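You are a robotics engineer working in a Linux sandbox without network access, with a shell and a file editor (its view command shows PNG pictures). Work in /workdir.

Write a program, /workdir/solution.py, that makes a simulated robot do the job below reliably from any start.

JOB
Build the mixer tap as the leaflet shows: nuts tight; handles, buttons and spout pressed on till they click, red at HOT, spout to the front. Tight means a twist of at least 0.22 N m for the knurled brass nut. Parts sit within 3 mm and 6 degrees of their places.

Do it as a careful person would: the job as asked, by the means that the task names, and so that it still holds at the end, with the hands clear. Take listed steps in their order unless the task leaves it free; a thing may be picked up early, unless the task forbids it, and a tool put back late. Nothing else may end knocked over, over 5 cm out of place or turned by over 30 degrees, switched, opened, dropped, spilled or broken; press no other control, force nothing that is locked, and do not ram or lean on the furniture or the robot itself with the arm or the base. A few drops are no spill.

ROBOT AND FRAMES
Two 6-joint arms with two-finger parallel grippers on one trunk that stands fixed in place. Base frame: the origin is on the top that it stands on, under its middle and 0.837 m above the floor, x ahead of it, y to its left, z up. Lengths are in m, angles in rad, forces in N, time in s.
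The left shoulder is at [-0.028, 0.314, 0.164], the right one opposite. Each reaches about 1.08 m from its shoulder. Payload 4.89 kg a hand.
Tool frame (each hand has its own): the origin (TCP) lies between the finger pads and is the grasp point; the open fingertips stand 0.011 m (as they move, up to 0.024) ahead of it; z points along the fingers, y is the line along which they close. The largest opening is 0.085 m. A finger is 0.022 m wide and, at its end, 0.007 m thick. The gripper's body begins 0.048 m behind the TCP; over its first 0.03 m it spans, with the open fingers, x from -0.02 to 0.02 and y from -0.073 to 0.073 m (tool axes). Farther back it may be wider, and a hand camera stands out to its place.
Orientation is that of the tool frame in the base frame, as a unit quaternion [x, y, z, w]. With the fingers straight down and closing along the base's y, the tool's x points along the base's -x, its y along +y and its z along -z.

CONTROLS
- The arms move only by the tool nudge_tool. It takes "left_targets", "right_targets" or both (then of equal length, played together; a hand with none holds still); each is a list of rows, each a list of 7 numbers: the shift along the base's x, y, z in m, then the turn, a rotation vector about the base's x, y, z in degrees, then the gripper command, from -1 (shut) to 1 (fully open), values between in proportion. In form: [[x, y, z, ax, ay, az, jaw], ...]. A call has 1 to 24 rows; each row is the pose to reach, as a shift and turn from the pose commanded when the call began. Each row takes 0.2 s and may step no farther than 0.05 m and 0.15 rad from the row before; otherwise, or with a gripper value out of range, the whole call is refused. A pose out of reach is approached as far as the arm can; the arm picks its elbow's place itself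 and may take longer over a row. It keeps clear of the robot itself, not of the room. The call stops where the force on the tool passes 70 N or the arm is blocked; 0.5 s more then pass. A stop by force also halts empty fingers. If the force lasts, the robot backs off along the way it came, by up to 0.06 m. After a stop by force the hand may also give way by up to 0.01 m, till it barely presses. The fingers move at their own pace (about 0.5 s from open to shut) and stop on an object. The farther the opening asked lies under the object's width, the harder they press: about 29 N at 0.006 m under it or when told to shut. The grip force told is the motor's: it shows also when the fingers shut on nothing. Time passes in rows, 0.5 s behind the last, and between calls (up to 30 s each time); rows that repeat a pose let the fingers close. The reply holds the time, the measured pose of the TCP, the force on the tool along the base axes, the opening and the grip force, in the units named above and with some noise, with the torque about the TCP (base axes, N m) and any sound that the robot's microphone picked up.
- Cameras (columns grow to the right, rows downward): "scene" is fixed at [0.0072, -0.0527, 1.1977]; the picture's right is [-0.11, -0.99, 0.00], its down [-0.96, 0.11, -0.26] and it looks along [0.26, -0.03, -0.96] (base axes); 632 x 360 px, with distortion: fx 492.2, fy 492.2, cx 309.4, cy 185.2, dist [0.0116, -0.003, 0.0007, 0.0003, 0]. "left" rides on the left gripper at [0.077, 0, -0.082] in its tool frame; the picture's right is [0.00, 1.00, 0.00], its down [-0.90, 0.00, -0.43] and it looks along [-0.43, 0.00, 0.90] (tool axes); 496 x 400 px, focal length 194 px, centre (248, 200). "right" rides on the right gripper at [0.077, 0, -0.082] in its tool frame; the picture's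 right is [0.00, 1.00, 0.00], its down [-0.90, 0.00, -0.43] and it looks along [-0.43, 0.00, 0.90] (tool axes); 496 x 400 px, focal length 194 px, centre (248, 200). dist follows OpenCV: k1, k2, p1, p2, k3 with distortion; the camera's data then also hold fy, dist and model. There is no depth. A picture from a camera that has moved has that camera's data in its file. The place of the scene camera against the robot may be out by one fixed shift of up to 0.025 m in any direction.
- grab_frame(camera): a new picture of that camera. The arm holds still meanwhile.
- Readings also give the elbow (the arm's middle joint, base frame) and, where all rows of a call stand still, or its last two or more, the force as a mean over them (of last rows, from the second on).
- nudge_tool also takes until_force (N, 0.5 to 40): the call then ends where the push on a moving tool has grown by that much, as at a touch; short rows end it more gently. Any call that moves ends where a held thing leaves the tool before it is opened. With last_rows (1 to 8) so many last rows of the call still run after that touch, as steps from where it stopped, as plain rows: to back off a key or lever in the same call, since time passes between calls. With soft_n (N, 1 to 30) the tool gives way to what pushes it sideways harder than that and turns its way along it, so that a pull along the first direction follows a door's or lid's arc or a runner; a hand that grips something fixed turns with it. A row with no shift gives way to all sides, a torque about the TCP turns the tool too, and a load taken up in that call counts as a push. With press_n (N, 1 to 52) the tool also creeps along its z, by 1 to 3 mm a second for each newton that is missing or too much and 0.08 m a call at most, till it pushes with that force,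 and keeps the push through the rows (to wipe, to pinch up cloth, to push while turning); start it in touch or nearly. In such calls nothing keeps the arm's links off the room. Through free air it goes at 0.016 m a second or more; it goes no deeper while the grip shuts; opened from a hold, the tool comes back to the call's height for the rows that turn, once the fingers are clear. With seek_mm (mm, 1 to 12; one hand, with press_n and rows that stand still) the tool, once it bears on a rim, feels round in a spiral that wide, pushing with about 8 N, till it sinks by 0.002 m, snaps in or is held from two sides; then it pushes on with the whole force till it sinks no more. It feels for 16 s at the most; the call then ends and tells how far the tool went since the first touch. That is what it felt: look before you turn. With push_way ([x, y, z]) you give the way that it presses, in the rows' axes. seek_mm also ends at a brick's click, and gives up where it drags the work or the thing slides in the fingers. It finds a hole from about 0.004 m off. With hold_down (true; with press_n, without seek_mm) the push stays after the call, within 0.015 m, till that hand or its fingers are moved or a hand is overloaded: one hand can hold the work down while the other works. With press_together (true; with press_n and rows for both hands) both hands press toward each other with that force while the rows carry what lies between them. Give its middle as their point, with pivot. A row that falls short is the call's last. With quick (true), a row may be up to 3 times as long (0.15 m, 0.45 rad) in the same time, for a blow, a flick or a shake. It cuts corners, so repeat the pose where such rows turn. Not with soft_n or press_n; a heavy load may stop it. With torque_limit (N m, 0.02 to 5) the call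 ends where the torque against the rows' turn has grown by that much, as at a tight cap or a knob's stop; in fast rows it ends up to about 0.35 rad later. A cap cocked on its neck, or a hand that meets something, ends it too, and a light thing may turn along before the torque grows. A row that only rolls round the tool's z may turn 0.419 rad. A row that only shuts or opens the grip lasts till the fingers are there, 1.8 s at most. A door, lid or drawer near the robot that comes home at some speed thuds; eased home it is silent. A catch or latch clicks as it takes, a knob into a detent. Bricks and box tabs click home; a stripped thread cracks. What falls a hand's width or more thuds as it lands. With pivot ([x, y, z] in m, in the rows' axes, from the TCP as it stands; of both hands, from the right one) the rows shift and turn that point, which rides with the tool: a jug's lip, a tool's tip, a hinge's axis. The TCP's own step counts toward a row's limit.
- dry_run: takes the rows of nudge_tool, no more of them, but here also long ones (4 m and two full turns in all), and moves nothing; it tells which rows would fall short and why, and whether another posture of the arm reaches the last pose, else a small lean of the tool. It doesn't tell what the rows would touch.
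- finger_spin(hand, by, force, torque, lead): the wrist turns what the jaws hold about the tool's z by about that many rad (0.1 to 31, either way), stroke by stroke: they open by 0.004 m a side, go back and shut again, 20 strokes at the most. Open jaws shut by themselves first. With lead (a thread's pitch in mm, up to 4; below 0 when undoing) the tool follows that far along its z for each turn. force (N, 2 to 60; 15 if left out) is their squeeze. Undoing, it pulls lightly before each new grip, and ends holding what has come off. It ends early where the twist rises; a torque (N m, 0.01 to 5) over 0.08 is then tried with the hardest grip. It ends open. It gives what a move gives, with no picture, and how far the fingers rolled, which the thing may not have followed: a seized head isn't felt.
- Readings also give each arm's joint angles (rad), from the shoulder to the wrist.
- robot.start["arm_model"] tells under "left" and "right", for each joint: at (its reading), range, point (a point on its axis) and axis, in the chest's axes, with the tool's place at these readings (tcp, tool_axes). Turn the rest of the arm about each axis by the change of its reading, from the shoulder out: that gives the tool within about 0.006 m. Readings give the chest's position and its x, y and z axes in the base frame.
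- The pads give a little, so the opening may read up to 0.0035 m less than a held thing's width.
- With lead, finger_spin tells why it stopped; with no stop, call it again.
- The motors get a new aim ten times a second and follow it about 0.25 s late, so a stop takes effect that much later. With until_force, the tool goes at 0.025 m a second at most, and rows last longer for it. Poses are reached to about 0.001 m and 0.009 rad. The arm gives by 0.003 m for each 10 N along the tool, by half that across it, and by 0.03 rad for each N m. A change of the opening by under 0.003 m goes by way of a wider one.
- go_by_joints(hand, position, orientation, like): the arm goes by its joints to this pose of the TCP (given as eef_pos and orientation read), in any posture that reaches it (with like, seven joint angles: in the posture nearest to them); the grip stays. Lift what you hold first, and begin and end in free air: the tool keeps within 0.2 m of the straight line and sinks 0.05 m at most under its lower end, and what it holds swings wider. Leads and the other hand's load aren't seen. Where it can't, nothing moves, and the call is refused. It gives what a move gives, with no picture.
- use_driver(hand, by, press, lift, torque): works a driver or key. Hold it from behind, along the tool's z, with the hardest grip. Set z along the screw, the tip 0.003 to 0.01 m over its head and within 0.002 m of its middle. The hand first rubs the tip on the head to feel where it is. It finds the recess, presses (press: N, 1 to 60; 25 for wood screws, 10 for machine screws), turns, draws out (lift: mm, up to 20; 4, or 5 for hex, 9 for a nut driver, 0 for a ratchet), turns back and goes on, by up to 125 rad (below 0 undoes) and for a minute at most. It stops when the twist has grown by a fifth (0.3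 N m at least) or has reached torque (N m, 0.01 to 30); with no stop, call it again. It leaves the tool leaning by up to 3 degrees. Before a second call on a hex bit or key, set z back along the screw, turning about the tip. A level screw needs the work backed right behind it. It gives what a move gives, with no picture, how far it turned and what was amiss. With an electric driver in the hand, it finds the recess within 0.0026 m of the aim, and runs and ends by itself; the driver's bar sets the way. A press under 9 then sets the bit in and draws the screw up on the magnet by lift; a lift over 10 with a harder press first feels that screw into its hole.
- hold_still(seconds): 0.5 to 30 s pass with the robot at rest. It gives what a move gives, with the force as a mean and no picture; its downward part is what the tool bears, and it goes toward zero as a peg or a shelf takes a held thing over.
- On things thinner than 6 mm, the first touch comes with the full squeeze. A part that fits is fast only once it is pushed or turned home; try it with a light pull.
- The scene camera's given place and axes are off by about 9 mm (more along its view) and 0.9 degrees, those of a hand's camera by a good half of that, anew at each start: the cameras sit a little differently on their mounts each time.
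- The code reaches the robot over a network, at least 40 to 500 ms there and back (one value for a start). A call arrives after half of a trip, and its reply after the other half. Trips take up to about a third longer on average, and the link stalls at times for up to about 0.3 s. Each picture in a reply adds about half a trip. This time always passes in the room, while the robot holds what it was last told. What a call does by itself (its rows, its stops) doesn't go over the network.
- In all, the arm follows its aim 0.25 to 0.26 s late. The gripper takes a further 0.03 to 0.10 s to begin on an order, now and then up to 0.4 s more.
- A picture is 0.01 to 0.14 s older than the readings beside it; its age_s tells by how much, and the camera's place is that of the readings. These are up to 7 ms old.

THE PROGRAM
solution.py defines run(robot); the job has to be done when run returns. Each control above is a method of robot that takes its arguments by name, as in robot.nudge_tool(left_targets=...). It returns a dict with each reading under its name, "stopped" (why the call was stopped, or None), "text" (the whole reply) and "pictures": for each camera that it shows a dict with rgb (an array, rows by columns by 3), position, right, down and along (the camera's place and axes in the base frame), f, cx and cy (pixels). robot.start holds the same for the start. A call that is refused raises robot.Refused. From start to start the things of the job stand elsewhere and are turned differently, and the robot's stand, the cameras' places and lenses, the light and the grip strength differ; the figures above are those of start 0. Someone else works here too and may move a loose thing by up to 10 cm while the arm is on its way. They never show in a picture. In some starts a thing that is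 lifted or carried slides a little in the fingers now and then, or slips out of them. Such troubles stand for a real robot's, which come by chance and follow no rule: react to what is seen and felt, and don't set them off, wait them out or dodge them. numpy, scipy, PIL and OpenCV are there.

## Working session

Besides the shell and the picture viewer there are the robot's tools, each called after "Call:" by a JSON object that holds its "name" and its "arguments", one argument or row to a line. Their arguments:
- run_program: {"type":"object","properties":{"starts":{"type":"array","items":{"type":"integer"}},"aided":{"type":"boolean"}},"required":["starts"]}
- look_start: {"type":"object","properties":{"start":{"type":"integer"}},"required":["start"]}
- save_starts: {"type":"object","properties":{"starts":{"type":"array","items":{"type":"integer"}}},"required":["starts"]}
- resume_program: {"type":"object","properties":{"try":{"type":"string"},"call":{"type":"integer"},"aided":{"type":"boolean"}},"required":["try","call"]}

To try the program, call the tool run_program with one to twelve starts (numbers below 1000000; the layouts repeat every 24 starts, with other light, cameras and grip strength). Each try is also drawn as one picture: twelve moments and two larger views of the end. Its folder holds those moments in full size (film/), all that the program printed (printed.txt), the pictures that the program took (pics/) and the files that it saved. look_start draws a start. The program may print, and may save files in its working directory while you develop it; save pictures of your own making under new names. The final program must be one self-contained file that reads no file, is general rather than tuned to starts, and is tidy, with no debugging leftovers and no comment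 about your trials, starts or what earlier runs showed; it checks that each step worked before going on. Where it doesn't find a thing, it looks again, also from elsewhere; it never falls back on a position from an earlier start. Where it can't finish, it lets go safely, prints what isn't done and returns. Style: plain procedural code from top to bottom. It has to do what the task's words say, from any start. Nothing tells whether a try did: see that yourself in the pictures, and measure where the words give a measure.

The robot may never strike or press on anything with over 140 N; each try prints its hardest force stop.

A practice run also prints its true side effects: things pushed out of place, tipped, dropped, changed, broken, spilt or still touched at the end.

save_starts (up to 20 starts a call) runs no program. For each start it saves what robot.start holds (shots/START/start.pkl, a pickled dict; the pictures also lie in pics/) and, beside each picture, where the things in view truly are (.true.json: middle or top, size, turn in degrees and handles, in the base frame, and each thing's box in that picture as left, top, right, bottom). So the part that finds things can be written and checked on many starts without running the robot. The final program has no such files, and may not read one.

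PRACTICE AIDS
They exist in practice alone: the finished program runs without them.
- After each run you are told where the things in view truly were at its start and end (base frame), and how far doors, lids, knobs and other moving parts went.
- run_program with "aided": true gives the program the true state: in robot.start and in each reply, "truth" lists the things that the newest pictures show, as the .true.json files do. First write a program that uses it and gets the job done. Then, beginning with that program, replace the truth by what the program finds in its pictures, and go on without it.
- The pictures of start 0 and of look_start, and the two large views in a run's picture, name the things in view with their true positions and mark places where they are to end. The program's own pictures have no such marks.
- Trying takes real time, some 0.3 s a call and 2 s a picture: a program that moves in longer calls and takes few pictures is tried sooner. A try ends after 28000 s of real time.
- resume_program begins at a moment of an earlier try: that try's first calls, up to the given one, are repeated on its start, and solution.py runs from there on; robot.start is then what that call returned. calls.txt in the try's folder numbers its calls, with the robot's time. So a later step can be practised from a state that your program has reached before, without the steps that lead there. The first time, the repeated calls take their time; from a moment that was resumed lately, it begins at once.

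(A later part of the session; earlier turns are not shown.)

```bash
cd /workdir; cat src/k_steps.py
```

```text
# ---------------------------------------------------------------- taking and setting down

def look_closer(hand, plan):
    """The part as the hand sees it from over its place."""
    view, others = view_from(hand, plan.tcp, plan.tool), without(things(), plan.part)
    (part,) = slide([view], [plan.part], [EX, EY], 0.004, others)
    if abs(part.axes[2, 2]) > 0.995:
        part, score = right_way_up([view], part, others, (1.5, 1, 0.7))
    else:
        (part,), score = fit([view], [part], [EX, EY], [UP], others)
    now.loose, (edges, colour) = without(now.loose, plan.part), LEAST_LIKENESS[part.kind]
    if score < 0.85 * edges or colour_match([view], part) < 0.15 * colour and not times_doubted(part):
        now.lost_at, now.mirages = middle_of(part), now.mirages + [plan.part]
        raise Trouble(f"the {part.kind} is not where it was")
    now.loose.append(part)
    if dot(part.axes[:, 2], plan.part.axes[:, 2]) < -0.9:
        raise Trouble(f"the {part.kind} lies the other way up")
    return part


def take(plan):
    hand, hold = plan.hand, plan.grip[0]
    width, now.jaw[hand] = GRIPS[hold][0], plan.opening
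    now.failed.append((plan.tcp, plan.tool))
    part = look_closer(hand, plan)
    spin = part.axes @ plan.part.axes.T
    plan.tcp, plan.tool = part.origin + spin @ (plan.tcp - plan.part.origin), spin @ plan.tool
    now.plan, now.lost_at, plan.part, plan.least_width = plan, middle_of(part), part, width - 0.0045
    straight(hand, level(plan.tcp) + now.aim[hand][0] * UP, plan.tool)
    come_down(hand, plan.tcp, plan.tool)
    set_jaw(hand, 0)
    if not plan.least_width < width_of(hand) < width + (0.0095 if hold == "handle" and not plan.to_seat else 0.0035):
        let_go(hand, max(plan.opening, width_of(hand) + RELEASE))
        raise Trouble(f"the fingers did not get the {part.kind}")
    tcp, tool = pose_of(hand)
    load = shifted(part, -tool.T @ tcp, tool.T)
    load = shifted(load, np.zeros(3), turn(turn_between(load.axes, plan.tool.T @ part.axes) * [1, 0, 1]), tip_reach(width) * UP)
    now.loose, now.load, now.lost_at = without(now.loose, part), shifted(load, -load.origin * EY), None
    now.failed.pop()
    straight(hand, now.aim[hand][0] + 0.02 * UP, step=0.005)


def let_go(hand, opening):
    now.load = None
    set_jaw(hand, opening)
    lift_clear(hand)


def tool_for(goal, tool):
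    """The tool's axes, near to these, in which it holds its load as the goal stands."""
    tool = Rotation.align_vectors(goal.axes[None, :, 2], (tool @ now.load.axes)[None, :, 2])[0].as_matrix() @ tool
    if not is_round(goal):
        x = goal.axes.T @ tool @ now.load.axes[:, 0]
        tool = turn(-goal.axes[:, 2] * wrap(bearing(x), np.pi / 2)) @ tool
    return tool


def shifted_load(view):
    """How the load sits in the tool, if the view clearly shows that it has slid down or swung in the fingers; else None."""
    (held,), view.held = view.held, []
    pads, hinge, (_, low, top) = view.tcp + 0.018 * view.tool[:, 2], view.tool[:, 1], GRIPS[held.kind]
    choices = [(fit([view], [held], [], blurs=(0.7,))[1] + 0.11, None)]
    for swing, drop in itertools.product(np.arange(-42, 43, 14) * DEG, np.arange(0, min(top - low, 0.021), 0.005)):
        if held.kind not in ("seal", "spout") and (not swing or drop < 0.006):
            guess = shifted(held, -drop * UP, turn(hinge * swing), pads)
            (part,), score = fit([view], slide([view], [guess], [UP], 0.003), [UP], [hinge] * bool(swing), about=pads)
            if part.origin[2] < held.origin[2] - 0.0022 or length(turn_between(part.axes, held.axes)) > 0.1:
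                choices.append((score - 0.1 * bool(swing), shifted(part, -view.tool.T @ view.tcp, view.tool.T)))
    view.held = [held]
    return max(choices, key=lambda choice: choice[0])[1]


def refit_load(view):
    """Follows a shift of the load that this view shows, and a second one against another background too. Tells whether there is one."""
    first = shifted_load(view)
    second = first and shifted_load(view_from(view.hand, view.tcp + 0.02 * (UP - np.sign(view.tool[0, 1]) * view.tool[:, 1]), view.tool))
    agreed = bool(second) and length(first.origin - second.origin) < 0.007
    if agreed:
        now.load = second
    return agreed


def set_down(hand, tcp, tool):
    """Lowers the load toward this pose till it touches, and lets go."""
    go(hand, tcp, tool)
    for above, step in ((0.008, 0.004), (-0.008, 0.0012), (-0.04, 0.002)):
        if not straight(hand, tcp + above * UP, step=step, until_force=3):
            break
    ease_off(hand)
    part = held_part(hand)
    now.loose.append(part)
    now.lost_at = middle_of(part)
    let_go(hand, opening_to_lay(now.load, width_of(hand)))


def put_aside(hand):
    """Stands the load on a free spot, as nearly upright as the arm can; failing that, and a spout, it goes back to where it was taken."""
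    upright = np.arctan2(-now.load.axes[0, 2], -now.load.axes[2, 2])
    spots = free_spots(held_part(hand)) if now.load.kind != "spout" and abs(upright) < np.pi / 2 else []
    for share, spot in itertools.product((1, 0.5, 0), spots):
        ways = ways_to_lay(hand, now.load, width_of(hand), share * upright, spot, things())
        best = (ways.rooms - 0.0005 * abs(ways.rolls - joints_of(hand)[5])).argmax()
        if ways.rooms[best] > 0:
            return set_down(hand, ways.tcps[best], ways.tools[best])
    tool = tool_for(now.plan.part, now.plan.tool)
    set_down(hand, now.plan.part.origin - tool @ now.load.origin, tool)


def drag(plan):
    hand, now.jaw[plan.hand] = plan.hand, 0.0
    part = look_closer(hand, plan)
    tcp, now.lost_at = plan.tcp + part.origin - plan.part.origin, middle_of(part) + plan.shift / 2
    come_down(hand, tcp + 0.008 * UP, plan.tool)
    if not straight(hand, tcp - 0.008 * UP, step=0.0012, until_force=3):
        press(hand, 6)
        straight(hand, now.aim[hand][0] + plan.shift, step=0.004, until_force=9)
        now.loose = without(now.loose, part) + [shifted(part, level(pose_of(hand)[0] - tcp))]
    lift_clear(hand)


def look_for_lost():
    """Looks at the place where something has moved or gone, if there is one."""
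    place, now.lost_at = now.lost_at, None
    if place is not None:
        look_again(place, views_round(place))


# ---------------------------------------------------------------- the job

HOT, MIDDLE, COLD = 1, 2, 3
STATION_NAMES = {HOT: "at HOT", MIDDLE: "in the middle", COLD: "at COLD"}
STEPS = [("seal", HOT), ("seal", MIDDLE), ("seal", COLD), ("cartridge", HOT), ("cartridge", COLD), ("riser", MIDDLE),
         ("nut", HOT), ("nut", COLD), ("nut", MIDDLE), ("cover", HOT), ("cover", COLD), ("handle", HOT), ("handle", COLD),
         ("red button", HOT), ("blue button", COLD), ("spring", MIDDLE), ("collar", MIDDLE), ("spout", MIDDLE)]
# For each kind, heights of its foot (mm): under which it has passed all rims, where the fingers let go, where it ends; and the push (N).
SEATS = {kind: np.array(measures) * [MM, MM, MM, 1] for kind, measures in {
    "seal": (58.7, 55.5, 42, 0), "cartridge": (52, 48, 48, 14), "riser": (52, 48, 48, 14), "nut": (56, 53, 48.5, 5),
    "cover": (50, 46, 46, 5), "handle": (88, 82, 82, 10), "red button": (109, 105, 105, 10), "blue button": (109, 105, 105, 10),
    "spring": (67.7, 63.5, 63.5, 0), "collar": (127.7, 123.5, 123.5, 0), "spout": (144, 134, 134, 12)}.items()}
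# The least likeness of a fitted part's edges and of its colour.
SEATED_LIKENESS = {"cartridge": (0.52, 0.3), "riser": (0.5, 0.1), "nut": (0.58, 0.45), "cover": (0.35, 0.25), "handle": (0.27, 0.2),
                   "red button": (0.5, 0.15), "blue button": (0.5, 0.15), "spring": (0.36, 0.1), "collar": (0.42, 0.1), "spout": (0.33, 0.2)}
CLICKING = ("handle", "red button", "blue button", "spout")
GOLDEN_ANGLE = 2.4
ASIDES = [0.62 * MM * np.sqrt(k + 0.3) * heading(GOLDEN_ANGLE * k) for k in range(44)]  # a spiral that covers a disc evenly
THREAD_PITCH, NEARLY_DOWN, TIGHT, AMPLY_TIGHT, TIGHTEST = 0.0015, 0.0497, 0.22, 0.29, 0.34


def seat_of(kind, station, height):
    axes = now.tap[0].axes @ turn(UP * -np.pi / 2 * (kind == "spout"))
    return thing(kind, level(now.tap[station].origin) + height * UP, axes)


def fitted(kind, station):
    return next((part for part in stack_under(now.tap[station].origin) if part.kind == kind), None)


def views_of_station(station):
    place = level(now.tap[station].origin)
    return views_round(place + top_over(place) * UP)


def perched(views, kind, station):
    """A part that the views show on its station, seated or hanging higher up; None if they show none."""
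    heights = np.arange(SEATS[kind][2], top_over(level(now.tap[station].origin)) + 0.004, 0.005)
    found = [measure(views, seat_of(kind, station, height), now.tap) for height in heights]
    found = [(sureness(views, part, score), part) for part, score in found if part.origin[2] > 0.04 and not overlap(part, now.tap)]
    sure, part = max(found, key=lambda pair: pair[0], default=(0, None))
    return part if sure > 0.9 else None


def look_on_station(kind, station):
    """Looks whether a part that is nowhere else has fallen onto its station."""
    views, seat = views_of_station(station), seat_of(kind, station, SEATS[kind][2])
    if views and kind == "seal":
        now.tap += [seat] * bool(seal_shows(views, seat))
    elif views:
        now.loose += filter(None, [perched(views, kind, station)])


def fetch(kind, station):
    """Takes up a part of this kind in a grip that it can be fitted from; one that lies on the tap goes first.

    An awkward part is first set down elsewhere, or dragged clear.
    """
    for _ in range(6):
        if not loose(kind):
            survey()
        parts = [part for part in loose(kind) if on_slab(now.tap[0], middle_of(part))] or loose(kind)
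        seat = seat_of(kind, station, SEATS[kind][1])
        plans = [plan_fitting(part, seat) for part in parts if tilt_of(part.axes) < 4 * DEG or kind == "spout"]
        if any(plans):
            return take(max(filter(None, plans), key=lambda plan: plan.merit))
        if plan := next(filter(None, map(plan_relay, sorted(parts, key=lambda part: tilt_of(part.axes)))), None):
            take(plan)
            set_down(plan.hand, plan.last_tcp, plan.last_tool)
        elif plan := next(filter(None, map(plan_dragging, parts)), None):
            drag(plan)
        else:
            break
        look_for_lost()
    now.loose, now.mirages = [part for part in now.loose if part.kind != kind], []
    raise Trouble(f"no {kind} can be got hold of")


def sight_tap(view):
    if not refit_tap([view]):
        now.lost_at = now.tap[0].origin
        raise Trouble("the tap is not where it was")


def guide_at(view, station):
    """The part at a station whose axis the next one has to follow, as this view shows it."""
    guide = fitted("riser", station) or fitted("cartridge", station) or now.tap[station]
    others = without(now.tap, guide)
    if guide.kind == "riser":
        (seen,), score = fit([view], [guide], [], [EX, EY], others, (3, 1.5, 1, 0.7), guide.origin)
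    elif fitted("nut", station):
        return now.tap[station]
    else:
        (seen,), score = fit([view], [guide], [EX, EY], [], others)
    return seen if score > 0.35 else guide


def sight_station(hand, seat, station):
    """Looks past the load at its station, and gives the part there that is to guide it."""
    tool, place = now.plan.last_tool, now.tap[station].origin
    foot = level(place) + (top_over(place) + 0.02) * UP - 0.03 * unit(level(tool[:, 0]))
    view = view_from(hand, foot - tool @ now.load.origin, tool)
    if refit_load(view):
        tool = seat.axes.T @ tool_for(seat, tool)
        if ways_to_seat(hand, (-(tool @ now.load.origin)[None], tool[None]), seat, things()).rooms[0] < 0:
            now.plan.to_seat = False
            raise Trouble(f"the {seat.kind} has shifted too far in the fingers")
    sight_tap(view)
    return guide_at(view, station)


def topple_seal(hand, tcp, way):
    """Feels for a socket's rim with the load's foot and brushes across it along this way, to lay a seal flat that stands on edge in it."""
    start = tcp - 0.019 * way
    for place in (tcp, start):
        straight(hand, place + 0.008 * UP, step=0.005)
    straight(hand, start - 0.005 * UP, step=0.0012, until_force=3)
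    excess, tool = pose_of(hand)[0][2] - tcp[2], now.aim[hand][1]
    now.load = shifted(now.load, -tool[2] * max(excess, 0))
    home_in(hand, start + (excess + 0.0013) * UP, tool)
    straight(hand, now.aim[hand][0] + 0.025 * way, step=0.0015, until_force=7)


def lower_onto(hand, tool, guide, station):
    """Lowers the load along its guide till it has passed all rims. Where it bears on one, it is lifted and tried a little to the side."""
    kind, socket = now.load.kind, level(now.tap[station].origin)
    (passed, seated, _, push), top = SEATS[kind], top_over(socket)

    def tcp_at(height):
        along = guide.origin + guide.axes[:, 2] * (height - guide.origin[2])
        return ((along + socket + height * UP) / 2 if kind == "nut" and height < 0.075 else along) - tool @ now.load.origin

    go(hand, tcp_at(top), tool)
    if not straight(hand, tcp_at(top + 0.012), tool, step=0.004, until_force=5):
        raise Trouble(f"something is in the way of the {kind}")
    if straight(hand, tcp_at(top + 0.003), tool, step=0.003, until_force=3.5):
        home_in(hand, tcp_at(top + 0.003), tool)
    lowest, centre, aside, asides = 1.0, np.zeros(3), np.zeros(3), list(ASIDES)
    for attempt in range(len(ASIDES) if kind == "spout" else 26):
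        touched = not straight(hand, tcp_at(seated - (0.007 if kind in CLICKING else 0.009)) + centre + aside, tool, step=0.0012, until_force=3.5)
        if not touched and not now.clicked:
            raise Trouble(f"the {kind} met no seat")
        if push and not now.clicked:
            press(hand, push)
        height, force = held_part(hand).origin[2], force_on(hand)
        if height < passed or now.clicked:
            return
        if height < lowest - 0.002:
            lowest, centre, aside, asides = height, centre + aside, np.zeros(3), list(ASIDES)
        if force[2] < 2 and length(level(force)) > 1.8:
            centre += 0.0006 * unit(level(force))
        elif force[2] > push / 2 or not push:
            if kind in ("cartridge", "riser") and height > top + 0.0012 and attempt % 4 < 3:
                topple_seal(hand, tcp_at(top), heading(GOLDEN_ANGLE * attempt))
            else:
                aside = asides.pop(0)
            lifted = level(now.aim[hand][0]) + tcp_at(height + 0.003) * UP
            play(hand, [(lifted, tool)] + [(tcp_at(height + 0.003) + centre + aside, tool)] * 2)
    now.plan.to_seat = kind != "handle"
    raise Trouble(f"the {kind} does not go down to its seat")


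def press_home(hand, seat):
    """Presses the part between the fingers on till it clicks, and lets go; again where it is heard to spring loose. Tells whether it clicked.

    A loose spout sags forward on its pipe, so it is rocked back.
    """
    now.load, opening, went_on = None, GRIPS[seat.kind][0] + RELEASE, False
    press(hand, 14)
    tcp, tool = pose_of(hand)[0], now.aim[hand][1]
    for attempt in range(40):
        if attempt:
            play(hand, [(tcp + 0.0005 * UP, tool)] * 2)
            set_jaw(hand, 0)
            press(hand, 14)
        for push, rock in [(14, 1.5)] * 5 * (seat.kind == "spout") + [(21, 0)]:
            if not now.clicked:
                back = turn(-seat.axes[:, 1] * rock * DEG)
                press(hand, push, (seat.origin + back @ (now.aim[hand][0] - seat.origin), back @ now.aim[hand][1]))
        clicked, clicks, now.clicked, now.jaw[hand] = now.clicked, now.clicks, False, opening
        straight(hand, now.aim[hand][0] + 0.003 * UP, step=0.0011)
        stay(hand, 2)
        went_on |= clicked
        if now.clicks >= clicks and (clicked or attempt):
            break
    if seat.kind == "spout":
        straight(hand, now.aim[hand][0] + seat.axes @ out_from_neck(seat.axes.T @ tool), step=0.005)
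    lift_clear(hand)
    return went_on


def fit_part(kind, station):
    if not now.load:
        fetch(kind, station)
    hand = now.busy
    guide = sight_station(hand, seat_of(kind, station, SEATS[kind][1]), station)
    seat, now.clicked = seat_of(kind, station, SEATS[kind][1 if kind == "nut" else 2]), False
    lower_onto(hand, tool_for(seat, now.plan.last_tool), guide, station)
    if kind not in CLICKING:
        ease_off(hand)
    now.loose.append(seat)
    if kind not in CLICKING:
        let_go(hand, GRIPS[kind][0] + RELEASE)
    elif not press_home(hand, seat):
        raise Trouble(f"the {kind} does not click on")
    now.loose, now.tap = without(now.loose, seat), now.tap + [seat]


def press_sprung_parts():
    """While fewer parts are heard to be on than have been pressed on, grips and presses them again: the last one first, the buttons last."""
    pressed = [(kind, station) for kind, station in STEPS if kind in CLICKING and fitted(kind, station)]
    for kind, station in 2 * sorted(pressed[::-1], key=lambda step: "button" in step[0]):
        if now.clicks < len(pressed) and (plan := plan_fitting(fitted(kind, station), fitted(kind, station))):
            now.jaw[plan.hand], now.clicked = plan.opening, False
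            sight_tap(view_from(plan.hand, plan.tcp, plan.tool))
            come_down(plan.hand, plan.tcp + fitted(kind, station).origin - plan.part.origin, plan.tool)
            set_jaw(plan.hand, 0)
            press_home(plan.hand, fitted(kind, station))
    if now.clicks < len(pressed):
        raise Trouble("a part that has sprung loose does not click on again")


def seal_shows(views, seal):
    """Whether a seal's colour shows in the part of its socket's bore that the views see."""
    points, reds = level(seal.origin) + ring(0.0065, 0.048, 24), []
    for view in views:
        at_rim = points + (view.place - points) * 0.008 / (view.place[2] - 0.048)
        shown = in_sight(view, points) & (length(level(at_rim - seal.origin)) < 0.0097)
        reds += list((sample(view.planes, project(view, points)[None])[0] - now.tint[view.hand])[shown, 1])
    return len(reds) > 3 and np.median(reds) > 0.6


def shows_seated(views, kind, station):
    refit_tap(views)
    part = fitted(kind, station)
    if kind == "seal":
        return seal_shows(views, part)
    others, (edges, colour), leeway = without(now.tap, part), SEATED_LIKENESS[kind], {"nut": 0.004, "spring": 0.012}.get(kind, 0.0028)
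    (seen,), score = fit(views, slide(views, [part], [UP], 0.003, others), [UP], [], others)
    return score > edges and abs(seen.origin[2] - part.origin[2]) < leeway and colour_match(views, seen) > colour


def check_seated(kind, station):
    """Looks whether a fitted part is in its place; if it does not show there and turns up elsewhere, it counts as loose again."""
    if shows_seated([take_view(now.busy)], kind, station):
        return
    views = views_of_station(station)
    if not views or shows_seated(views, kind, station):
        return
    part, wanting = fitted(kind, station), missing(kind)
    now.tap = without(now.tap, part)
    seen = kind != "seal" and perched(views, kind, station)
    if not seen:
        look_again(part.origin, views)
    elif length(seen.origin - part.origin) > 0.004 or tilt_of(seen.axes) > 7 * DEG:
        now.loose.append(seen)
    if missing(kind) <= wanting:
        raise Trouble(f"the {kind} has not stayed in its place")
    if not seen:
        print(f"The {kind} {STATION_NAMES[station]} was felt to seat, but does not show well.")
    now.tap.append(seat_of(kind, station, part.origin[2]))


def twist_on(hand, axis):
    """The torque about the upright through this point with which the fingers turn clockwise."""
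    return now.reading[hand + "_torque"][2] + np.cross(pose_of(hand)[0] - axis, force_on(hand))[2]


def centre_stem(hand):
    """With the open fingers round a loose nut: feels where its middle is, and pinches the part that stands in it to just there.

    A part that is clamped out of the middle strains the handle or spout on it till that springs off.
    """
    def pads():
        tcp, tool = pose_of(hand)
        return tcp + 0.012 * tool[:, 2]

    def in_line(leeway):
        return abs(dot(middle - pads(), tool[:, 1])) < leeway

    start, opening, middle = now.aim[hand], now.jaw[hand], np.zeros(3)
    set_jaw(hand, 0)
    tcp, tool = pose_of(hand)
    for side in (1, -1):
        play(hand, [(tcp + side * 0.0011 * tool[:, 1], tool)] * 3)
        middle += pads() / 2
    tcp, now.jaw[hand] = middle - 0.012 * tool[:, 2], opening
    play(hand, [(tcp, tool)] * 2)
    for leeway in np.arange(0.14, 0.42, 0.02) * MM:
        play(hand, [(tcp + 0.033 * UP + 0.002 * tool[:, 1], tool)] + [(tcp + 0.027 * UP, tool)] * 3)
        if in_line(leeway):
            set_jaw(hand, 0)
            centred = in_line(leeway)
            set_jaw(hand, opening)
            if centred:
                break
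    play(hand, [start] * 2)


def tighten(station):
    """Runs the nut down stroke by stroke, then twists it a little at a time till it bears the twist asked for."""
    hand, tcps, tools = plan_turning(fitted("nut", station))
    width, sweep, sink = GRIPS["nut"][0], (len(tcps) - 1) * 10 * DEG, THREAD_PITCH / (2 * np.pi)
    now.jaw[hand] = width + RELEASE
    sight_tap(view_from(hand, fitted("nut", station).origin + tcps[0], tools[0]))
    nut = fitted("nut", station)
    foot, turned, twists = nut.origin.copy(), 0.0, []
    come_down(hand, foot + tcps[0], tools[0])

    def arc(start, end, step, sink=0.0):
        angles = np.linspace(start, end, int(np.ceil(abs(end - start) / step)) + 1)
        return [(foot + turn(-UP * angle) @ tcps[0] - UP * sink * (angle - start), turn(-UP * angle) @ tools[0]) for angle in angles[1:]]

    def stroke(snug):
        """Grips, turns, lets go and turns back. Gives the angle turned and the most twist that the nut bore at rest."""
        now.jaw[hand], most = 0.0, 0.0
        if snug:
            stay(hand, 2)
            for pose in arc(0, min(sweep, 44 * DEG), 4 * DEG):
                if most < TIGHTEST:
                    play(hand, [pose] * 3)
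                    most = max(most, twist_on(hand, foot))
        else:
            play(hand, [now.aim[hand]] + arc(0, sweep, 7.6 * DEG, sink), torque_limit=0.15)
        angle, force, held = -turn_between(tools[0], pose_of(hand)[1])[2], level(force_on(hand)), width_of(hand)
        foot[:] += force * 0.0001 * (length(force) > 4) - UP * sink * angle * (foot[2] > SEATS["nut"][2])
        nut.origin[2], now.jaw[hand] = foot[2], width + RELEASE
        play(hand, [now.aim[hand]] + arc(angle, 0, 14 * DEG) + [(foot + tcps[0], tools[0])], quick=True)
        if abs(held - width) > 0.004:
            raise Trouble("the fingers did not get the nut")
        return angle, most

    snug = False
    while max(twists, default=0) < (AMPLY_TIGHT if len(twists) < 4 else TIGHT + 0.02):
        if turned > 12 * np.pi or len(twists) > 7:
            raise Trouble("the nut does not get tight")
        height = foot[2]
        angle, twist = stroke(snug)
        if height > NEARLY_DOWN >= foot[2]:
            for ends in itertools.permutations((0, min(sweep, np.pi / 2))):
                play(hand, arc(*ends, 7.6 * DEG))
                centre_stem(hand)
        turned, twists = turned + max(angle, 0.3), twists + [twist] * bool(twist > 0.12)
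        snug = twist > 0.12 if snug else angle < sweep - 6 * DEG
    print(f"The nut {STATION_NAMES[station]} is tight at {max(twists):.2f} N m.")
    nut.origin[2] = SEATS["nut"][2]
    lift_clear(hand)
```

```bash
cd /workdir; cat src/j_grip.py src/z_run.py
```

```text
# ---------------------------------------------------------------- choosing a grip

# For each thing to hold (mm): its width in the fingers, how near to its foot they may come, and the top of the band that they can hold.
GRIPS = {kind: np.array(measures) * MM for kind, measures in {
    "seal": (18, 1.5, 3.5), "cartridge": (17.8, 12.5, 26), "riser": (15, 55, 100), "nut": (35.4, 3, 15), "cover": (44, 5, 19),
    "handle": (37, 9, 22), "hub": (18, 0, 9), "pin": (9, 24.8, 29), "red button": (17.6, 2.5, 9), "blue button": (17.6, 2.5, 9),
    "spring": (24, 30, 60), "collar": (28, 2.5, 10), "spout": (16, 52, 85)}.items()}
ENOUGH_ROOM, LEAST_ROOM, RELEASE, MOST_LEAN = 0.005, 0.002, 0.009, 62 * DEG
# The tilts (degrees) at which a part may be let go, with their drawbacks: it stands, drops onto its foot, or lies ready to be stood up.
LAYINGS = {"cartridge": [(0, 0), (14, 0.001)], "riser": [(0, 0)], "spring": [(0, 0)], "spout": [], "handle": [(0, 0), (16, 0.001), (62, 0.01), (78, 0.011)]}
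SQUAT_LAYINGS = [(0, 0), (15, 0.0005), (32, 0.0015), (78, 0.01), (93, 0.011)]


def holds_on(part):
    """What the fingers can take hold of: the part as a whole, or a handle's hub or pin where that is uppermost."""
    if part.kind != "handle":
        return [part.kind]
    return ["hub"] if tilt_of(part.axes) > 100 * DEG else ["handle"] + ["pin"] * bool(tilt_of(part.axes) < 20 * DEG)


def grip_poses(hold, lean, ahead, rise, step=15):
    """Tool poses in a part's frame, from each side that it allows; the fingertips' middle is ahead of its axis by so much."""
    width, low, _ = GRIPS[hold]
    between_arms = range(45, 360, 90)
    sides = np.array({"handle": between_arms, "hub": between_arms, "spout": (0, 180, 90, 270)}.get(hold, range(0, 360, step))) * DEG
    tools = pointing(sides, lean)
    tips = heading(sides) * ahead * np.sign(lean) + UP * (low + rise + PAD_HALF_WIDTH * abs(np.sin(lean)))
    return tips - tools[..., 2] * tip_reach(width), tools


def grips_for(part, hold, deep):
    """The grips on a hold as (drawback, lean, ahead, rise); if deep, also those that reach past its foot.

    The drawback counts against the room round the hand.
    """
    width, low, top = GRIPS[hold]
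    axis, tilt, grips = np.arange(low, top, 0.2 * MM)[:, None] * UP, tilt_of(part.axes), []
    leans = np.array([0, 7, 15, 25, 35, 45, 60, 75, 90, 105, 120, 135, 180]) * DEG
    wedging = (0.03 if "pin" in holds_on(part) else 0.006) * (hold == "handle")  # leaning pads tilt a handle between its arms
    for lean, ahead, rise in itertools.product([*leans, *-leans[1:-1]], np.array([0, 3.5, 7] + [-3.5] * deep) * MM,
                                               np.array([0, 3, 12] + [-3, -6, -9] * (deep and hold != "pin")) * MM):
        tcps, tools = grip_poses(hold, lean, ahead, rise)
        on_pad = (axis - tcps[0]) @ tools[0]
        held = ((abs(on_pad[:, 0]) < PAD_HALF_WIDTH) & (on_pad[:, 2] < tip_reach(width))).sum() * 0.2 * MM / min(top - low, 0.012)
        slant = abs(abs(lean) - tilt)
        if held > 0.5 and (lean or not ahead) and slant < MOST_LEAN and (part.kind != "cartridge" or abs(lean) < 91 * DEG):
            awkward = 0.003 * slant ** (2 if tilt > 1 else 1) + wedging * abs(lean) + 0.0003 * (lean < 0)
            grips.append((awkward + 0.003 * (1 - min(held, 1)) + 0.05 * (abs(ahead) + abs(rise)), lean, ahead, rise))
    return grips


def room_for(hand, joints, width, parts):
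    """For each posture, the room round the hand and the arm; -1 where it meets the robot."""
    return np.where(robot_gap(hand, joints, width, PARKED[other(hand)]) > 0, np.min(scene_gaps(hand, joints, width, parts), 0), -1)


def obstacles(parts, handled):
    """These things; those being handled are known best, so the hand may come nearer to them."""
    shrunk = [thing(part.kind, part.origin, part.axes) for part in handled]
    for part in shrunk:
        part.shape = SimpleNamespace(**{**vars(part.shape), "balls": part.shape.balls - [0, 0, 0, 0.003]})
    return [part for part in parts if not any(part is each for each in handled)] + shrunk


def approaches(hand, part, poses, width, parts, height=0.08):
    """These grips on a part, each with the arm's posture and the least room on the way straight down from this much higher."""
    axes = frame_about(part.axes[:, 2]) if is_round(part) else part.axes
    tcps, tools, rises = part.origin + poses[0] @ axes.T, axes @ poses[1], np.array([0, 0.01, 0.025, *np.linspace(0.045, height, 3)])
    joints = joints_for(hand, tcps[:, None] + rises[:, None] * UP, np.repeat(tools[:, None], len(rises), 1))
    fair = (abs(np.diff(joints, axis=1)) < 0.6).all((1, 2)) & (tools[:, 2, 2] < np.where(tcps[:, 2] > 0.17, 0.05, -0.45))
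    rooms = np.where(fair & (abs(tools[:, 2, 1]) < (0.18 if is_round(part) else 0.55)), 2 * ENOUGH_ROOM, -1.0)
    for k in range(len(rises)):
        clear = rooms > LEAST_ROOM
        if clear.any():
            rooms[clear] = np.minimum(rooms[clear], room_for(hand, joints[clear, k], width, parts))
    return SimpleNamespace(tcps=tcps, tools=tools, rolls=np.nan_to_num(joints[:, 0, 5]), joints=np.nan_to_num(joints[:, 0]),
                           rooms=np.where(rooms > LEAST_ROOM, rooms, -1))


def stack_under(place):
    return [part for part in now.tap[1:] if length(level(part.origin - place)) < 0.02]


def top_over(place):
    """The height of what stands at a place."""
    return max([place[2]] + [part.origin[2] + part.shape.height for part in stack_under(place)])


def holds(part, deep=False):
    """Each way to hold a part with each hand and opening, as (drawback, hand, opening, grip), the best grips first."""
    grips = sorted((drawback, hold, *grip) for hold in holds_on(part) for drawback, *grip in grips_for(part, hold, deep))
    return [(drawback + 0.0005 * (hand != now.busy) + 0.0015 * (spare < 0.01), hand, GRIPS[grip[0]][0] + spare, tuple(grip))
            for drawback, *grip in grips for hand in (now.busy, other(now.busy)) for spare in (0.014, 0.008)]


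def ways_to_take(part, hand, opening, grip):
    """The approaches to a part in this grip; the room counts for less where one like it has failed."""
    ways = approaches(hand, part, grip_poses(*grip), opening, obstacles(things(), [part]))
    for tcp, tool in now.failed:
        alike = (length(ways.tcps - tcp) < 0.012) & (dot(ways.tools, tool).sum(1) > 2.8)
        ways.rooms[alike] = np.minimum(ways.rooms[alike], ENOUGH_ROOM) - 0.004
    return ways


def out_from_neck(tools):
    """In the spout's frame, the level shift that takes a finger out from under its neck; none where the neck runs between the fingers."""
    return -0.028 * unit(level(tools[..., 2])) * (abs(tools[..., 0, 1:2]) > 0.5)


def ways_to_seat(hand, poses, seat, parts):
    drop, parts = max(0.08, top_over(seat.origin) + 0.03 - seat.origin[2]), obstacles(parts, stack_under(seat.origin))
    ways = [approaches(hand, shifted(seat, 0.002 * UP), (poses[0] + shift, poses[1]), GRIPS[seat.kind][0] + RELEASE, parts, drop)
            for shift in [0] + [out_from_neck(poses[1])] * (seat.kind == "spout")]
    ways[0].rooms = np.minimum(ways[0].rooms, ways[-1].rooms)
    return ways[0]


def plan_fitting(part, seat):
    """The hand, opening and tool poses with the most room for taking a part up and putting it on its seat; None if there are none."""
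    best, least, most_lean = None, -0.1, {"handle": 8 * DEG, "spout": 91 * DEG}.get(part.kind, MOST_LEAN)
    for drawback, hand, opening, grip in holds(part):
        drawback += 0.02 * max(abs(grip[1]) - MOST_LEAN, 0)
        if ENOUGH_ROOM - drawback <= least or grip[0] != part.kind or abs(grip[1]) > most_lean:
            continue
        takes = ways_to_take(part, hand, opening, grip)
        if takes.rooms.max() - drawback <= least:
            continue
        puts = ways_to_seat(hand, grip_poses(*grip), seat, without(things(), part))
        rooms = np.minimum(takes.rooms[:, None], puts.rooms)
        if part.kind == "spout":
            rooms = np.where(np.eye(4), rooms - [0, 0.0005, 0.003, 0.003], -1)
        rolls = abs(takes.rolls[:, None] - puts.rolls) + abs(takes.rolls[:, None] - joints_of(hand)[5])
        merits = 5 * np.minimum(rooms, ENOUGH_ROOM) + takes.rooms[:, None] + puts.rooms - 0.0005 * rolls
        i, j = np.unravel_index(merits.argmax(), merits.shape)
        if min(rooms[i, j], ENOUGH_ROOM) - drawback > least:
            least = min(rooms[i, j], ENOUGH_ROOM) - drawback
            best = SimpleNamespace(part=part, hand=hand, opening=opening, grip=grip, merit=least, tcp=takes.tcps[i], tool=takes.tools[i],
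                                   last_tool=puts.tools[j], to_seat=True)
    return best


def in_the_way(part, balls):
    """Those balls that a part can't be set down on: all of them, but a spout can lie across low rims."""
    return balls[balls[:, 2] > 0.017] if part.kind == "spout" else balls


def free_spots(part):
    """Clear, flat places between the tray and the tap or on the tray, the roomier and nearer first."""
    corners = now.tray.origin + (now.tray.shape.slab * [[1, 1, 0], [-1, 1, 0], [-1, -1, 0], [1, -1, 0]]) @ now.tray.axes.T
    hull = cv2.convexHull(np.float32([*corners, now.tap[0].origin])[:, :2].copy())
    spots = np.array([cell for cell in CELLS[::4, ::4].reshape(-1, 3) if cv2.pointPolygonTest(hull, tuple(cell[:2]), True) > 0.02])
    balls = in_the_way(part, balls_of(without(things(), part)))
    gaps = cdist(spots[:, :2], balls[:, :2]) - balls[:, 3]
    merits = np.minimum(gaps.min(1), max(0.045, part.shape.size)) + 0.3 * np.minimum(gaps[:, balls[:, 2] > 0.02].min(1), 0.1) - 0.03 * length(spots - part.origin)
    merits[(gaps.min(1) < 0.024) | on_slab(now.tap[0], spots) | (room_gap(spots + 0.1 * UP) < 0.08)] = -1
    chosen = []
    for k in np.argsort(-merits):
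        if merits[k] > -1 and len(chosen) < 4 and all(length(level(spots[k] - spot)) > 0.05 for spot in chosen):
            chosen.append(spots[k] + ground_height(spots[k]) * UP)
    return chosen


def opening_to_lay(load, width):
    """How wide the fingers open to let go of a load that may topple; a handle's arms must fall past them."""
    return max(width + 0.014, 0.056 * (load.kind == "handle"))


def ways_to_lay(hand, load, width, lean, spot, parts):
    """The approaches, one for each heading, that put a load's middle on a spot with the tool at this lean; and how far it then drops."""
    tools, balls = pointing(np.arange(24) * 15 * DEG, lean), balls_of([load])
    bottom, tips = (balls[:, :3] @ tools[0, 2] - balls[:, 3]).min(), (hand_corners(width) @ tools[0, 2]).min()
    height = -min(bottom, tips - 0.002)
    ways = approaches(hand, thing(load.kind, spot), (height * UP - level(tools @ middle_of(load)), tools), opening_to_lay(load, width), parts)
    cramped = ball_gap(carried(ways.tcps, tools, balls[:, :3]), balls[:, 3], in_the_way(load, balls_near(parts, spot[None], 0.12))) < 0.008
    ways.rooms[cramped], ways.drop = -1, height + bottom
    return ways


def room_to_stand_up(load, puts, spot, parts):
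    """For each of these ways to lay a load on its side, whether a hand can then come at it from the side of its top."""
    width, low, top = GRIPS[load.kind]
    tools = pointing(bearing(puts.tools @ load.axes[:, 2]), -50 * DEG)
    held = puts.tcps + puts.tools @ (load.origin + load.axes[:, 2] * (low + top) / 2)
    poses = level(held - spot) + 0.012 * UP - tools[..., 2] * 0.024, tools
    return np.any([approaches(hand, thing("seal", spot), poses, width + 0.014, parts).rooms > 0 for hand in HANDS], 0)


def plan_relay(part):
    """A move that stands an awkward part on a free spot, or else lays it there so that it can be stood up next; None if there is none."""
    tilt, spots, parts = tilt_of(part.axes), free_spots(part), without(things(), part)
    layings = [(end * DEG, cost) for end, cost in LAYINGS.get(part.kind, SQUAT_LAYINGS) if end == 0 or end * DEG < tilt - 0.25 * (end > 45)]
    layings += [(tilt, 0.02)] * bool(tilt > 0.7)
    options = [(drawback + cost + 0.003 * (abs(grip[1]) - end) ** 2, np.copysign(1, grip[1]) * (abs(grip[1]) - end), end, hand, opening, grip)
               for drawback, hand, opening, grip in holds(part, bool(part.shape.height < 0.04)) for end, cost in layings]
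    best, least, known = None, -0.1, {}
    for drawback, lean, end, hand, opening, grip in sorted(options):
        if ENOUGH_ROOM - drawback <= least or abs(lean) > MOST_LEAN:
            continue
        if (hand, opening, grip) not in known:
            known[hand, opening, grip] = ways_to_take(part, hand, opening, grip)
        takes = known[hand, opening, grip]
        i = (takes.rooms - 0.0002 * abs(takes.rolls - joints_of(hand)[5])).argmax()
        load = shifted(part, -takes.tools[i].T @ takes.tcps[i], takes.tools[i].T)
        for spot in spots:
            if min(takes.rooms[i], ENOUGH_ROOM) - drawback > least:
                puts = ways_to_lay(hand, load, GRIPS[grip[0]][0], lean, spot, parts)
                if 0.7 < end < 2 and puts.rooms.max() > 0:
                    puts.rooms[~room_to_stand_up(load, puts, spot, parts)] = -1
                j = (puts.rooms - 0.0005 * abs(puts.rolls - takes.rolls[i])).argmax()
                merit = min(takes.rooms[i], puts.rooms[j], ENOUGH_ROOM) - drawback - 0.2 * puts.drop
                if merit > least:
                    least, best = merit + 0.0005, SimpleNamespace(part=part, hand=hand, opening=opening, grip=grip, to_seat=False,
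                                                                  tcp=takes.tcps[i], tool=takes.tools[i], last_tcp=puts.tcps[j], last_tool=puts.tools[j])
    return best


def plan_dragging(part):
    """For a part that the fingers can't get round: a hand's pose with the shut fingertips on it, and a shift that frees it."""
    balls, parts, shifts = balls_of([part]), without(things(), part), ring(0.04, 0, 16)
    tops = balls[:, :3] + balls[:, 3:] * UP
    tops = tops[tops[:, 2] > tops[:, 2].max() - 0.005]
    top = tops.mean(0) if is_round(part) else tops[length(level(tops - middle_of(part))).argmin()]
    around = balls_of(parts)
    around = around[around[:, 2] > balls[:, 2].min() + 0.002]
    gaps = np.array([ball_gap(balls[:, :3] + share * shifts[:, None], balls[:, 3], around) for share in (0.15, 0.5, 1)]).T
    merits = np.minimum(gaps, [0.003, 0.005, 0.04]) @ [5, 3, 1] - 0.2 * length(top + shifts - (now.tray.origin + now.tap[0].origin) / 2)
    merits += np.minimum(room_gap(balls[:, :3] + shifts[:, None]).min(1), 0.05)
    for shift, lean, hand in itertools.product(shifts[np.argsort(-merits)[:8]], np.array([0, 15, -15]) * DEG, (now.busy, other(now.busy))):
        tools = pointing(np.arange(24) * 15 * DEG, lean)
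        poses = PAD_HALF_WIDTH * abs(np.sin(lean)) * UP - tools[..., 2] * tip_reach(0), tools
        ways = [approaches(hand, thing("seal", top + share * shift), poses, 0, parts) for share in (0, 0.5, 1)]
        rooms = np.min([way.rooms for way in ways], 0)
        best = (rooms - 0.0005 * abs(ways[0].rolls - joints_of(hand)[5])).argmax()
        if rooms[best] > 0:
            return SimpleNamespace(part=part, hand=hand, tcp=ways[0].tcps[best], tool=tools[best], shift=shift)
    return None


def plan_turning(nut):
    """The hand and the tool poses round a nut's foot, clockwise, of the longest stroke that there is room for."""
    best, most, parts = None, 0, obstacles(things(), stack_under(nut.origin)[:1] + [nut])
    for lean, hand in itertools.product(np.array([0, 27, 35, -27, -35]) * DEG, (now.busy, other(now.busy))):
        ease = 1 - 0.3 * abs(lean) - 0.1 * (hand != now.busy)
        if 11 * ease > most:
            tcps, tools = grip_poses("nut", lean, 0.004, 0, step=10)
            ways = approaches(hand, nut, (tcps[::-1], tools[::-1]), GRIPS["nut"][0] + RELEASE, parts, top_over(nut.origin) - 0.03)
            roomy = ways.rooms > 0.0035
            onward = roomy & np.roll(roomy, -1) & (abs(np.roll(ways.joints, -1, 0) - ways.joints) < 0.45).all(1)
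            counts = np.array([np.append(np.roll(onward, -first), False).argmin() for first in range(36)])
            first, count = counts.argmax(), counts.max()
            if count >= 4 and min(count, 11) * ease > most:
                stroke = (first + max(count - 12, 0) // 2 + np.arange(min(count, 12) + 1)) % 36
                most, best = min(count, 11) * ease, (hand, ways.tcps[stroke] - nut.origin, ways.tools[stroke])
    if not best:
        raise Trouble("there is no room to turn the nut")
    return best


def begin(robot):
    now.robot, now.reading, now.busy = robot, robot.start, "left"
    now.load, now.plan, now.lost_at = None, None, None
    now.clicked, now.clicks = False, 0  # whether a click was heard of late; the clicks less the pops
    now.aim = {hand: pose_of(hand) for hand in HANDS}
    now.jaw = {hand: FULL_OPENING for hand in HANDS}
    now.mount = {hand: np.zeros(6) for hand in HANDS}
    now.tray, now.tap, now.loose, now.tint = None, [], [], {}
    now.failed, now.mirages = [], []  # grips that did not hold; parts that seemed to be there and were not
    now.chance = np.random.default_rng(0)
    now.leaflet, now.side_wall = leaflet_block(np.array([0.49, -0.2, 0]), 0.7), NEAREST_SIDE_WALL


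def free_hand(keep_load):
    """Takes the hand up out of the work; a load that is not to be kept is put aside."""
    hand = now.busy
    if not now.load and now.jaw[hand] == 0:
        set_jaw(hand, max(width_of(hand) + RELEASE, 0.03))
    lift_clear(hand)
    if now.load and not (keep_load and now.plan.to_seat):
        put_aside(hand)


def persist(step, *arguments):
    """Tries a step till it works, freeing the hand and looking about before each new try."""
    last = None
    for attempt in range(12):
        try:
            if attempt:
                print(f"Trying again, as {last}.")
                free_hand(attempt % 3)
                look_for_lost()
            return step(*arguments)
        except (Trouble, ArithmeticError, LookupError, ValueError, cv2.error) as trouble:
            last = trouble
    raise Trouble(last)


def do_step(kind, station):
    if not fitted(kind, station) and missing(kind) and not now.load:
        look_on_station(kind, station)
    if not fitted(kind, station):
        fit_part(kind, station)
    press_sprung_parts()
    check_seated(kind, station)
    if kind == "nut":
        tighten(station)
        check_seated(kind, station)


def clear_hands():
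    free_hand(False)
    park(now.busy)


def finish():
    """Takes the hands away, and makes sure that nothing was heard to spring loose meanwhile."""
    press_sprung_parts()
    clear_hands()
    if now.clicks < sum(kind in CLICKING for kind, _ in STEPS):
        raise Trouble("a part has sprung loose")


def run(robot):
    begin(robot)
    to_do = list(STEPS)
    try:
        persist(survey)
        while to_do:
            persist(do_step, *to_do[0])
            to_do.pop(0)
        persist(finish)
        print("The tap is built.")
        return
    except Trouble as trouble:
        undone = [f"{kind} {STATION_NAMES[station]}" for kind, station in to_do] + ["the last check"]
        print(f"Stopped, as {trouble}. Not done: {', '.join(undone)}.")
    try:
        persist(clear_hands)
    except Trouble as trouble:
        print(f"The hands are not clear, as {trouble}.")
```

```bash
cd /workdir; awk '{print}' runs/043_start1095/calls.txt | sed -n '1,3p'; grep -n "" runs/043_start1095/calls.txt | awk -F'[ :]+' '{print}' | sed -n '1050,1350p' | cut -c1-220
```

```text
1 4.7 s nudge_tool
2 9.4 s nudge_tool
3 12.1 s nudge_tool
1050:1050 2279.1 s nudge_tool
1051:1051 2280.9 s nudge_tool
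1052:1052 2283.2 s nudge_tool
1053:1053 2284.7 s nudge_tool
1054:1054 2286.6 s nudge_tool
1055:1055 2288.8 s nudge_tool
1056:1056 2290.4 s nudge_tool
1057:1057 2292.3 s nudge_tool
1058:1058 2294.5 s nudge_tool
1059:1059 2296.1 s nudge_tool
1060:1060 2298.2 s nudge_tool
1061:1061 2300.4 s nudge_tool
1062:1062 2302.0 s nudge_tool
1063:1063 2304.0 s nudge_tool
1064:1064 2306.3 s nudge_tool
1065:1065 2308.0 s nudge_tool
1066:1066 2309.9 s nudge_tool
1067:1067 2312.3 s nudge_tool
1068:1068 2313.8 s nudge_tool
1069:1069 2315.8 s nudge_tool
1070:1070 2317.9 s nudge_tool
1071:1071 2319.4 s nudge_tool
1072:1072 2321.3 s nudge_tool
1073:1073 2323.5 s nudge_tool
1074:1074 2325.1 s nudge_tool
1075:1075 2327.0 s nudge_tool
1076:1076 2329.1 s nudge_tool
1077:1077 2330.7 s nudge_tool
1078:1078 2332.8 s nudge_tool
1079:1079 2335.0 s nudge_tool
1080:1080 2336.6 s nudge_tool
1081:1081 2338.4 s nudge_tool
1082:1082 2340.6 s nudge_tool
1083:1083 2342.1 s nudge_tool
1084:1084 2344.1 s nudge_tool
1085:1085 2346.3 s nudge_tool
1086:1086 2347.9 s nudge_tool
1087:1087 2349.9 s nudge_tool
1088:1088 2352.0 s nudge_tool
1089:1089 2353.6 s nudge_tool
1090:1090 2355.7 s nudge_tool
1091:1091 2357.9 s nudge_tool
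1092:1092 2359.4 s nudge_tool
1093:1093 2361.4 s nudge_tool
1094:1094 2363.6 s nudge_tool
1095:1095 2365.2 s nudge_tool
1096:1096 2367.5 s nudge_tool
1097:1097 2369.6 s nudge_tool
1098:1098 2371.2 s nudge_tool
1099:1099 2373.0 s nudge_tool
1100:1100 2375.4 s nudge_tool
1101:1101 2377.0 s nudge_tool
1102:1102 2379.0 s nudge_tool
1103:1103 2381.2 s nudge_tool
1104:1104 2382.8 s nudge_tool
1105:1105 2384.7 s nudge_tool
1106:1106 2386.9 s nudge_tool
1107:1107 2388.4 s nudge_tool
1108:1108 2390.5 s nudge_tool
1109:1109 2392.7 s nudge_tool
1110:1110 2394.3 s nudge_tool
1111:1111 2396.1 s nudge_tool
1112:1112 2398.2 s nudge_tool
1113:1113 2400.3 s nudge_tool
1114:1114 2402.5 s nudge_tool
1115:1115 2404.7 s nudge_tool
1116:1116 2406.9 s nudge_tool
1117:1117 2409.1 s nudge_tool
1118:1118 2411.3 s nudge_tool
1119:1119 2413.6 s nudge_tool
1120:1120 2416.2 s nudge_tool
1121:1121 2417.6 s nudge_tool
1122:1122 2418.9 s nudge_tool
1123:1123 2420.4 s nudge_tool
1124:1124 2422.6 s nudge_tool
1125:1125 2424.9 s nudge_tool
1126:1126 2427.1 s nudge_tool
1127:1127 2429.3 s nudge_tool
1128:1128 2431.5 s nudge_tool
1129:1129 2433.7 s nudge_tool
1130:1130 2435.9 s nudge_tool
1131:1131 2437.6 s nudge_tool
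1132:1132 2439.1 s nudge_tool
1133:1133 2441.2 s nudge_tool
1134:1134 2442.5 s nudge_tool
1135:1135 2448.2 s nudge_tool
1136:1136 2449.7 s hold_still
1137:1137 2450.2 s grab_frame
1138:1138 2451.9 s nudge_tool
1139:1139 2453.4 s hold_still
1140:1140 2453.9 s grab_frame
1141:1141 2458.8 s nudge_tool
1142:1142 2463.3 s nudge_tool
1143:1143 2465.1 s nudge_tool
1144:1144 2466.5 s hold_still
1145:1145 2467.1 s grab_frame
1146:1146 2471.1 s nudge_tool
1147:1147 2472.6 s hold_still
1148:1148 2473.0 s grab_frame
1149:1149 2477.1 s nudge_tool
1150:1150 2478.5 s hold_still
1151:1151 2479.1 s grab_frame
1152:1152 2513.9 s nudge_tool
1153:1153 2518.5 s nudge_tool
1154:1154 2520.3 s nudge_tool
1155:1155 2521.8 s hold_still
1156:1156 2522.3 s grab_frame
1157:1157 2526.8 s nudge_tool
1158:1158 2528.3 s hold_still
1159:1159 2528.8 s grab_frame
1160:1160 2532.1 s nudge_tool
1161:1161 2533.5 s hold_still
1162:1162 2534.1 s grab_frame
1163:1163 2537.5 s nudge_tool
1164:1164 2539.1 s hold_still
1165:1165 2539.6 s grab_frame
1166:1166 2541.6 s nudge_tool
1167:1167 2543.2 s hold_still
1168:1168 2543.7 s grab_frame
1169:1169 2547.3 s nudge_tool
1170:1170 2548.8 s hold_still
1171:1171 2549.3 s grab_frame
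1172:1172 2553.0 s nudge_tool
1173:1173 2554.5 s hold_still
1174:1174 2555.0 s grab_frame
1175:1175 2557.9 s nudge_tool
1176:1176 2559.4 s hold_still
1177:1177 2559.9 s grab_frame
1178:1178 2563.4 s nudge_tool
1179:1179 2564.9 s hold_still
1180:1180 2565.3 s grab_frame
1181:1181 2567.8 s nudge_tool
1182:1182 2569.3 s hold_still
1183:1183 2569.8 s grab_frame
1184:1184 2575.4 s nudge_tool
1185:1185 2579.6 s nudge_tool
1186:1186 2584.5 s nudge_tool
1187:1187 2586.1 s nudge_tool
1188:1188 2587.6 s hold_still
1189:1189 2588.1 s grab_frame
1190:1190 2592.2 s nudge_tool
1191:1191 2593.7 s hold_still
1192:1192 2594.2 s grab_frame
1193:1193 2597.6 s nudge_tool
1194:1194 2599.0 s hold_still
1195:1195 2599.5 s grab_frame
1196:1196 2601.9 s nudge_tool
1197:1197 2603.4 s hold_still
1198:1198 2603.9 s grab_frame
1199:1199 2607.3 s nudge_tool
1200:1200 2608.8 s hold_still
1201:1201 2609.4 s grab_frame
1202:1202 2611.9 s nudge_tool
1203:1203 2613.5 s hold_still
1204:1204 2614.0 s grab_frame
1205:1205 2617.7 s nudge_tool
1206:1206 2619.2 s hold_still
1207:1207 2619.8 s grab_frame
1208:1208 2652.5 s nudge_tool
1209:1209 2653.9 s hold_still
1210:1210 2654.4 s grab_frame
1211:1211 2658.5 s nudge_tool
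1212:1212 2660.0 s hold_still
1213:1213 2660.5 s grab_frame
1214:1214 2664.6 s nudge_tool
1215:1215 2666.1 s hold_still
1216:1216 2666.6 s grab_frame
1217:1217 2671.4 s nudge_tool
1218:1218 2676.0 s nudge_tool
1219:1219 2677.8 s nudge_tool
1220:1220 2679.2 s hold_still
1221:1221 2679.8 s grab_frame
1222:1222 2686.6 s nudge_tool
1223:1223 2687.9 s nudge_tool
1224:1224 2693.0 s nudge_tool
1225:1225 2695.5 s nudge_tool
1226:1226 2697.0 s hold_still
1227:1227 2697.4 s grab_frame
1228:1228 2702.0 s nudge_tool
1229:1229 2703.4 s hold_still
1230:1230 2703.9 s grab_frame
1231:1231 2706.8 s nudge_tool
1232:1232 2708.3 s hold_still
1233:1233 2708.9 s grab_frame
1234:1234 2712.1 s nudge_tool
1235:1235 2713.6 s hold_still
1236:1236 2714.1 s grab_frame
1237:1237 2716.6 s nudge_tool
1238:1238 2718.0 s hold_still
1239:1239 2718.5 s grab_frame
1240:1240 2721.1 s nudge_tool
1241:1241 2722.6 s hold_still
1242:1242 2723.1 s grab_frame
1243:1243 2725.2 s nudge_tool
1244:1244 2726.6 s hold_still
1245:1245 2727.1 s grab_frame
1246:1246 2730.8 s nudge_tool
1247:1247 2732.2 s hold_still
1248:1248 2732.7 s grab_frame
1249:1249 2736.7 s nudge_tool
1250:1250 2738.2 s hold_still
1251:1251 2738.7 s grab_frame
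1252:1252 2745.1 s nudge_tool
1253:1253 2750.6 s nudge_tool
1254:1254 2755.1 s nudge_tool
1255:1255 2756.5 s hold_still
1256:1256 2756.9 s grab_frame
1257:1257 2759.5 s nudge_tool
1258:1258 2761.0 s hold_still
1259:1259 2761.6 s grab_frame
1260:1260 2764.1 s nudge_tool
1261:1261 2765.6 s hold_still
1262:1262 2766.2 s grab_frame
1263:1263 2769.1 s nudge_tool
1264:1264 2770.6 s hold_still
1265:1265 2771.1 s grab_frame
1266:1266 2774.8 s nudge_tool
1267:1267 2776.3 s hold_still
1268:1268 2776.7 s grab_frame
1269:1269 2779.7 s nudge_tool
1270:1270 2781.2 s hold_still
1271:1271 2781.6 s grab_frame
1272:1272 2786.1 s nudge_tool
1273:1273 2787.5 s hold_still
1274:1274 2788.0 s grab_frame
1275:1275 2822.8 s nudge_tool
1276:1276 2824.9 s nudge_tool
1277:1277 2826.5 s hold_still
1278:1278 2826.9 s grab_frame
1279:1279 2829.0 s nudge_tool
1280:1280 2833.3 s nudge_tool
1281:1281 2834.7 s hold_still
1282:1282 2835.2 s grab_frame
1283:1283 2839.4 s nudge_tool
1284:1284 2840.8 s hold_still
1285:1285 2841.3 s grab_frame
1286:1286 2845.3 s nudge_tool
1287:1287 2846.8 s hold_still
1288:1288 2847.4 s grab_frame
1289:1289 2852.3 s nudge_tool
1290:1290 2856.5 s nudge_tool
1291:1291 2858.1 s hold_still
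1292:1292 2858.5 s grab_frame
1293:1293 2893.0 s nudge_tool
1294:1294 2894.9 s nudge_tool
1295:1295 2900.4 s nudge_tool
1296:1296 2902.4 s nudge_tool
1297:1297 2903.9 s hold_still
1298:1298 2904.4 s grab_frame
1299:1299 2907.4 s nudge_tool
1300:1300 2908.8 s hold_still
1301:1301 2909.4 s grab_frame
1302:1302 2912.6 s nudge_tool
1303:1303 2914.1 s hold_still
1304:1304 2914.6 s grab_frame
1305:1305 2918.2 s nudge_tool
1306:1306 2919.8 s hold_still
1307:1307 2920.3 s grab_frame
1308:1308 2923.6 s nudge_tool
1309:1309 2925.0 s hold_still
1310:1310 2925.5 s grab_frame
1311:1311 2929.6 s nudge_tool
1312:1312 2931.1 s hold_still
1313:1313 2931.6 s grab_frame
1314:1314 2934.5 s nudge_tool
1315:1315 2936.0 s hold_still
1316:1316 2936.5 s grab_frame
1317:1317 2939.3 s nudge_tool
1318:1318 2940.8 s hold_still
1319:1319 2941.3 s grab_frame
1320:1320 2945.4 s nudge_tool
1321:1321 2946.9 s hold_still
1322:1322 2947.3 s grab_frame
1323:1323 2949.8 s nudge_tool
1324:1324 2951.2 s hold_still
1325:1325 2951.8 s grab_frame
1326:1326 2958.1 s nudge_tool
1327:1327 2962.9 s nudge_tool
1328:1328 2967.7 s nudge_tool
1329:1329 2969.3 s nudge_tool
1330:1330 2970.8 s hold_still
1331:1331 2971.3 s grab_frame
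1332:1332 2975.1 s nudge_tool
1333:1333 2976.6 s hold_still
1334:1334 2977.1 s grab_frame
1335:1335 2979.9 s nudge_tool
1336:1336 2981.4 s hold_still
1337:1337 2981.9 s grab_frame
1338:1338 2984.5 s nudge_tool
1339:1339 2985.9 s hold_still
1340:1340 2986.4 s grab_frame
1341:1341 2989.7 s nudge_tool
1342:1342 2991.2 s hold_still
1343:1343 2991.7 s grab_frame
1344:1344 2994.2 s nudge_tool
1345:1345 2995.8 s hold_still
1346:1346 2996.4 s grab_frame
1347:1347 3000.4 s nudge_tool
1348:1348 3001.8 s hold_still
1349:1349 3002.3 s grab_frame
1350:1350 3034.3 s nudge_tool
```

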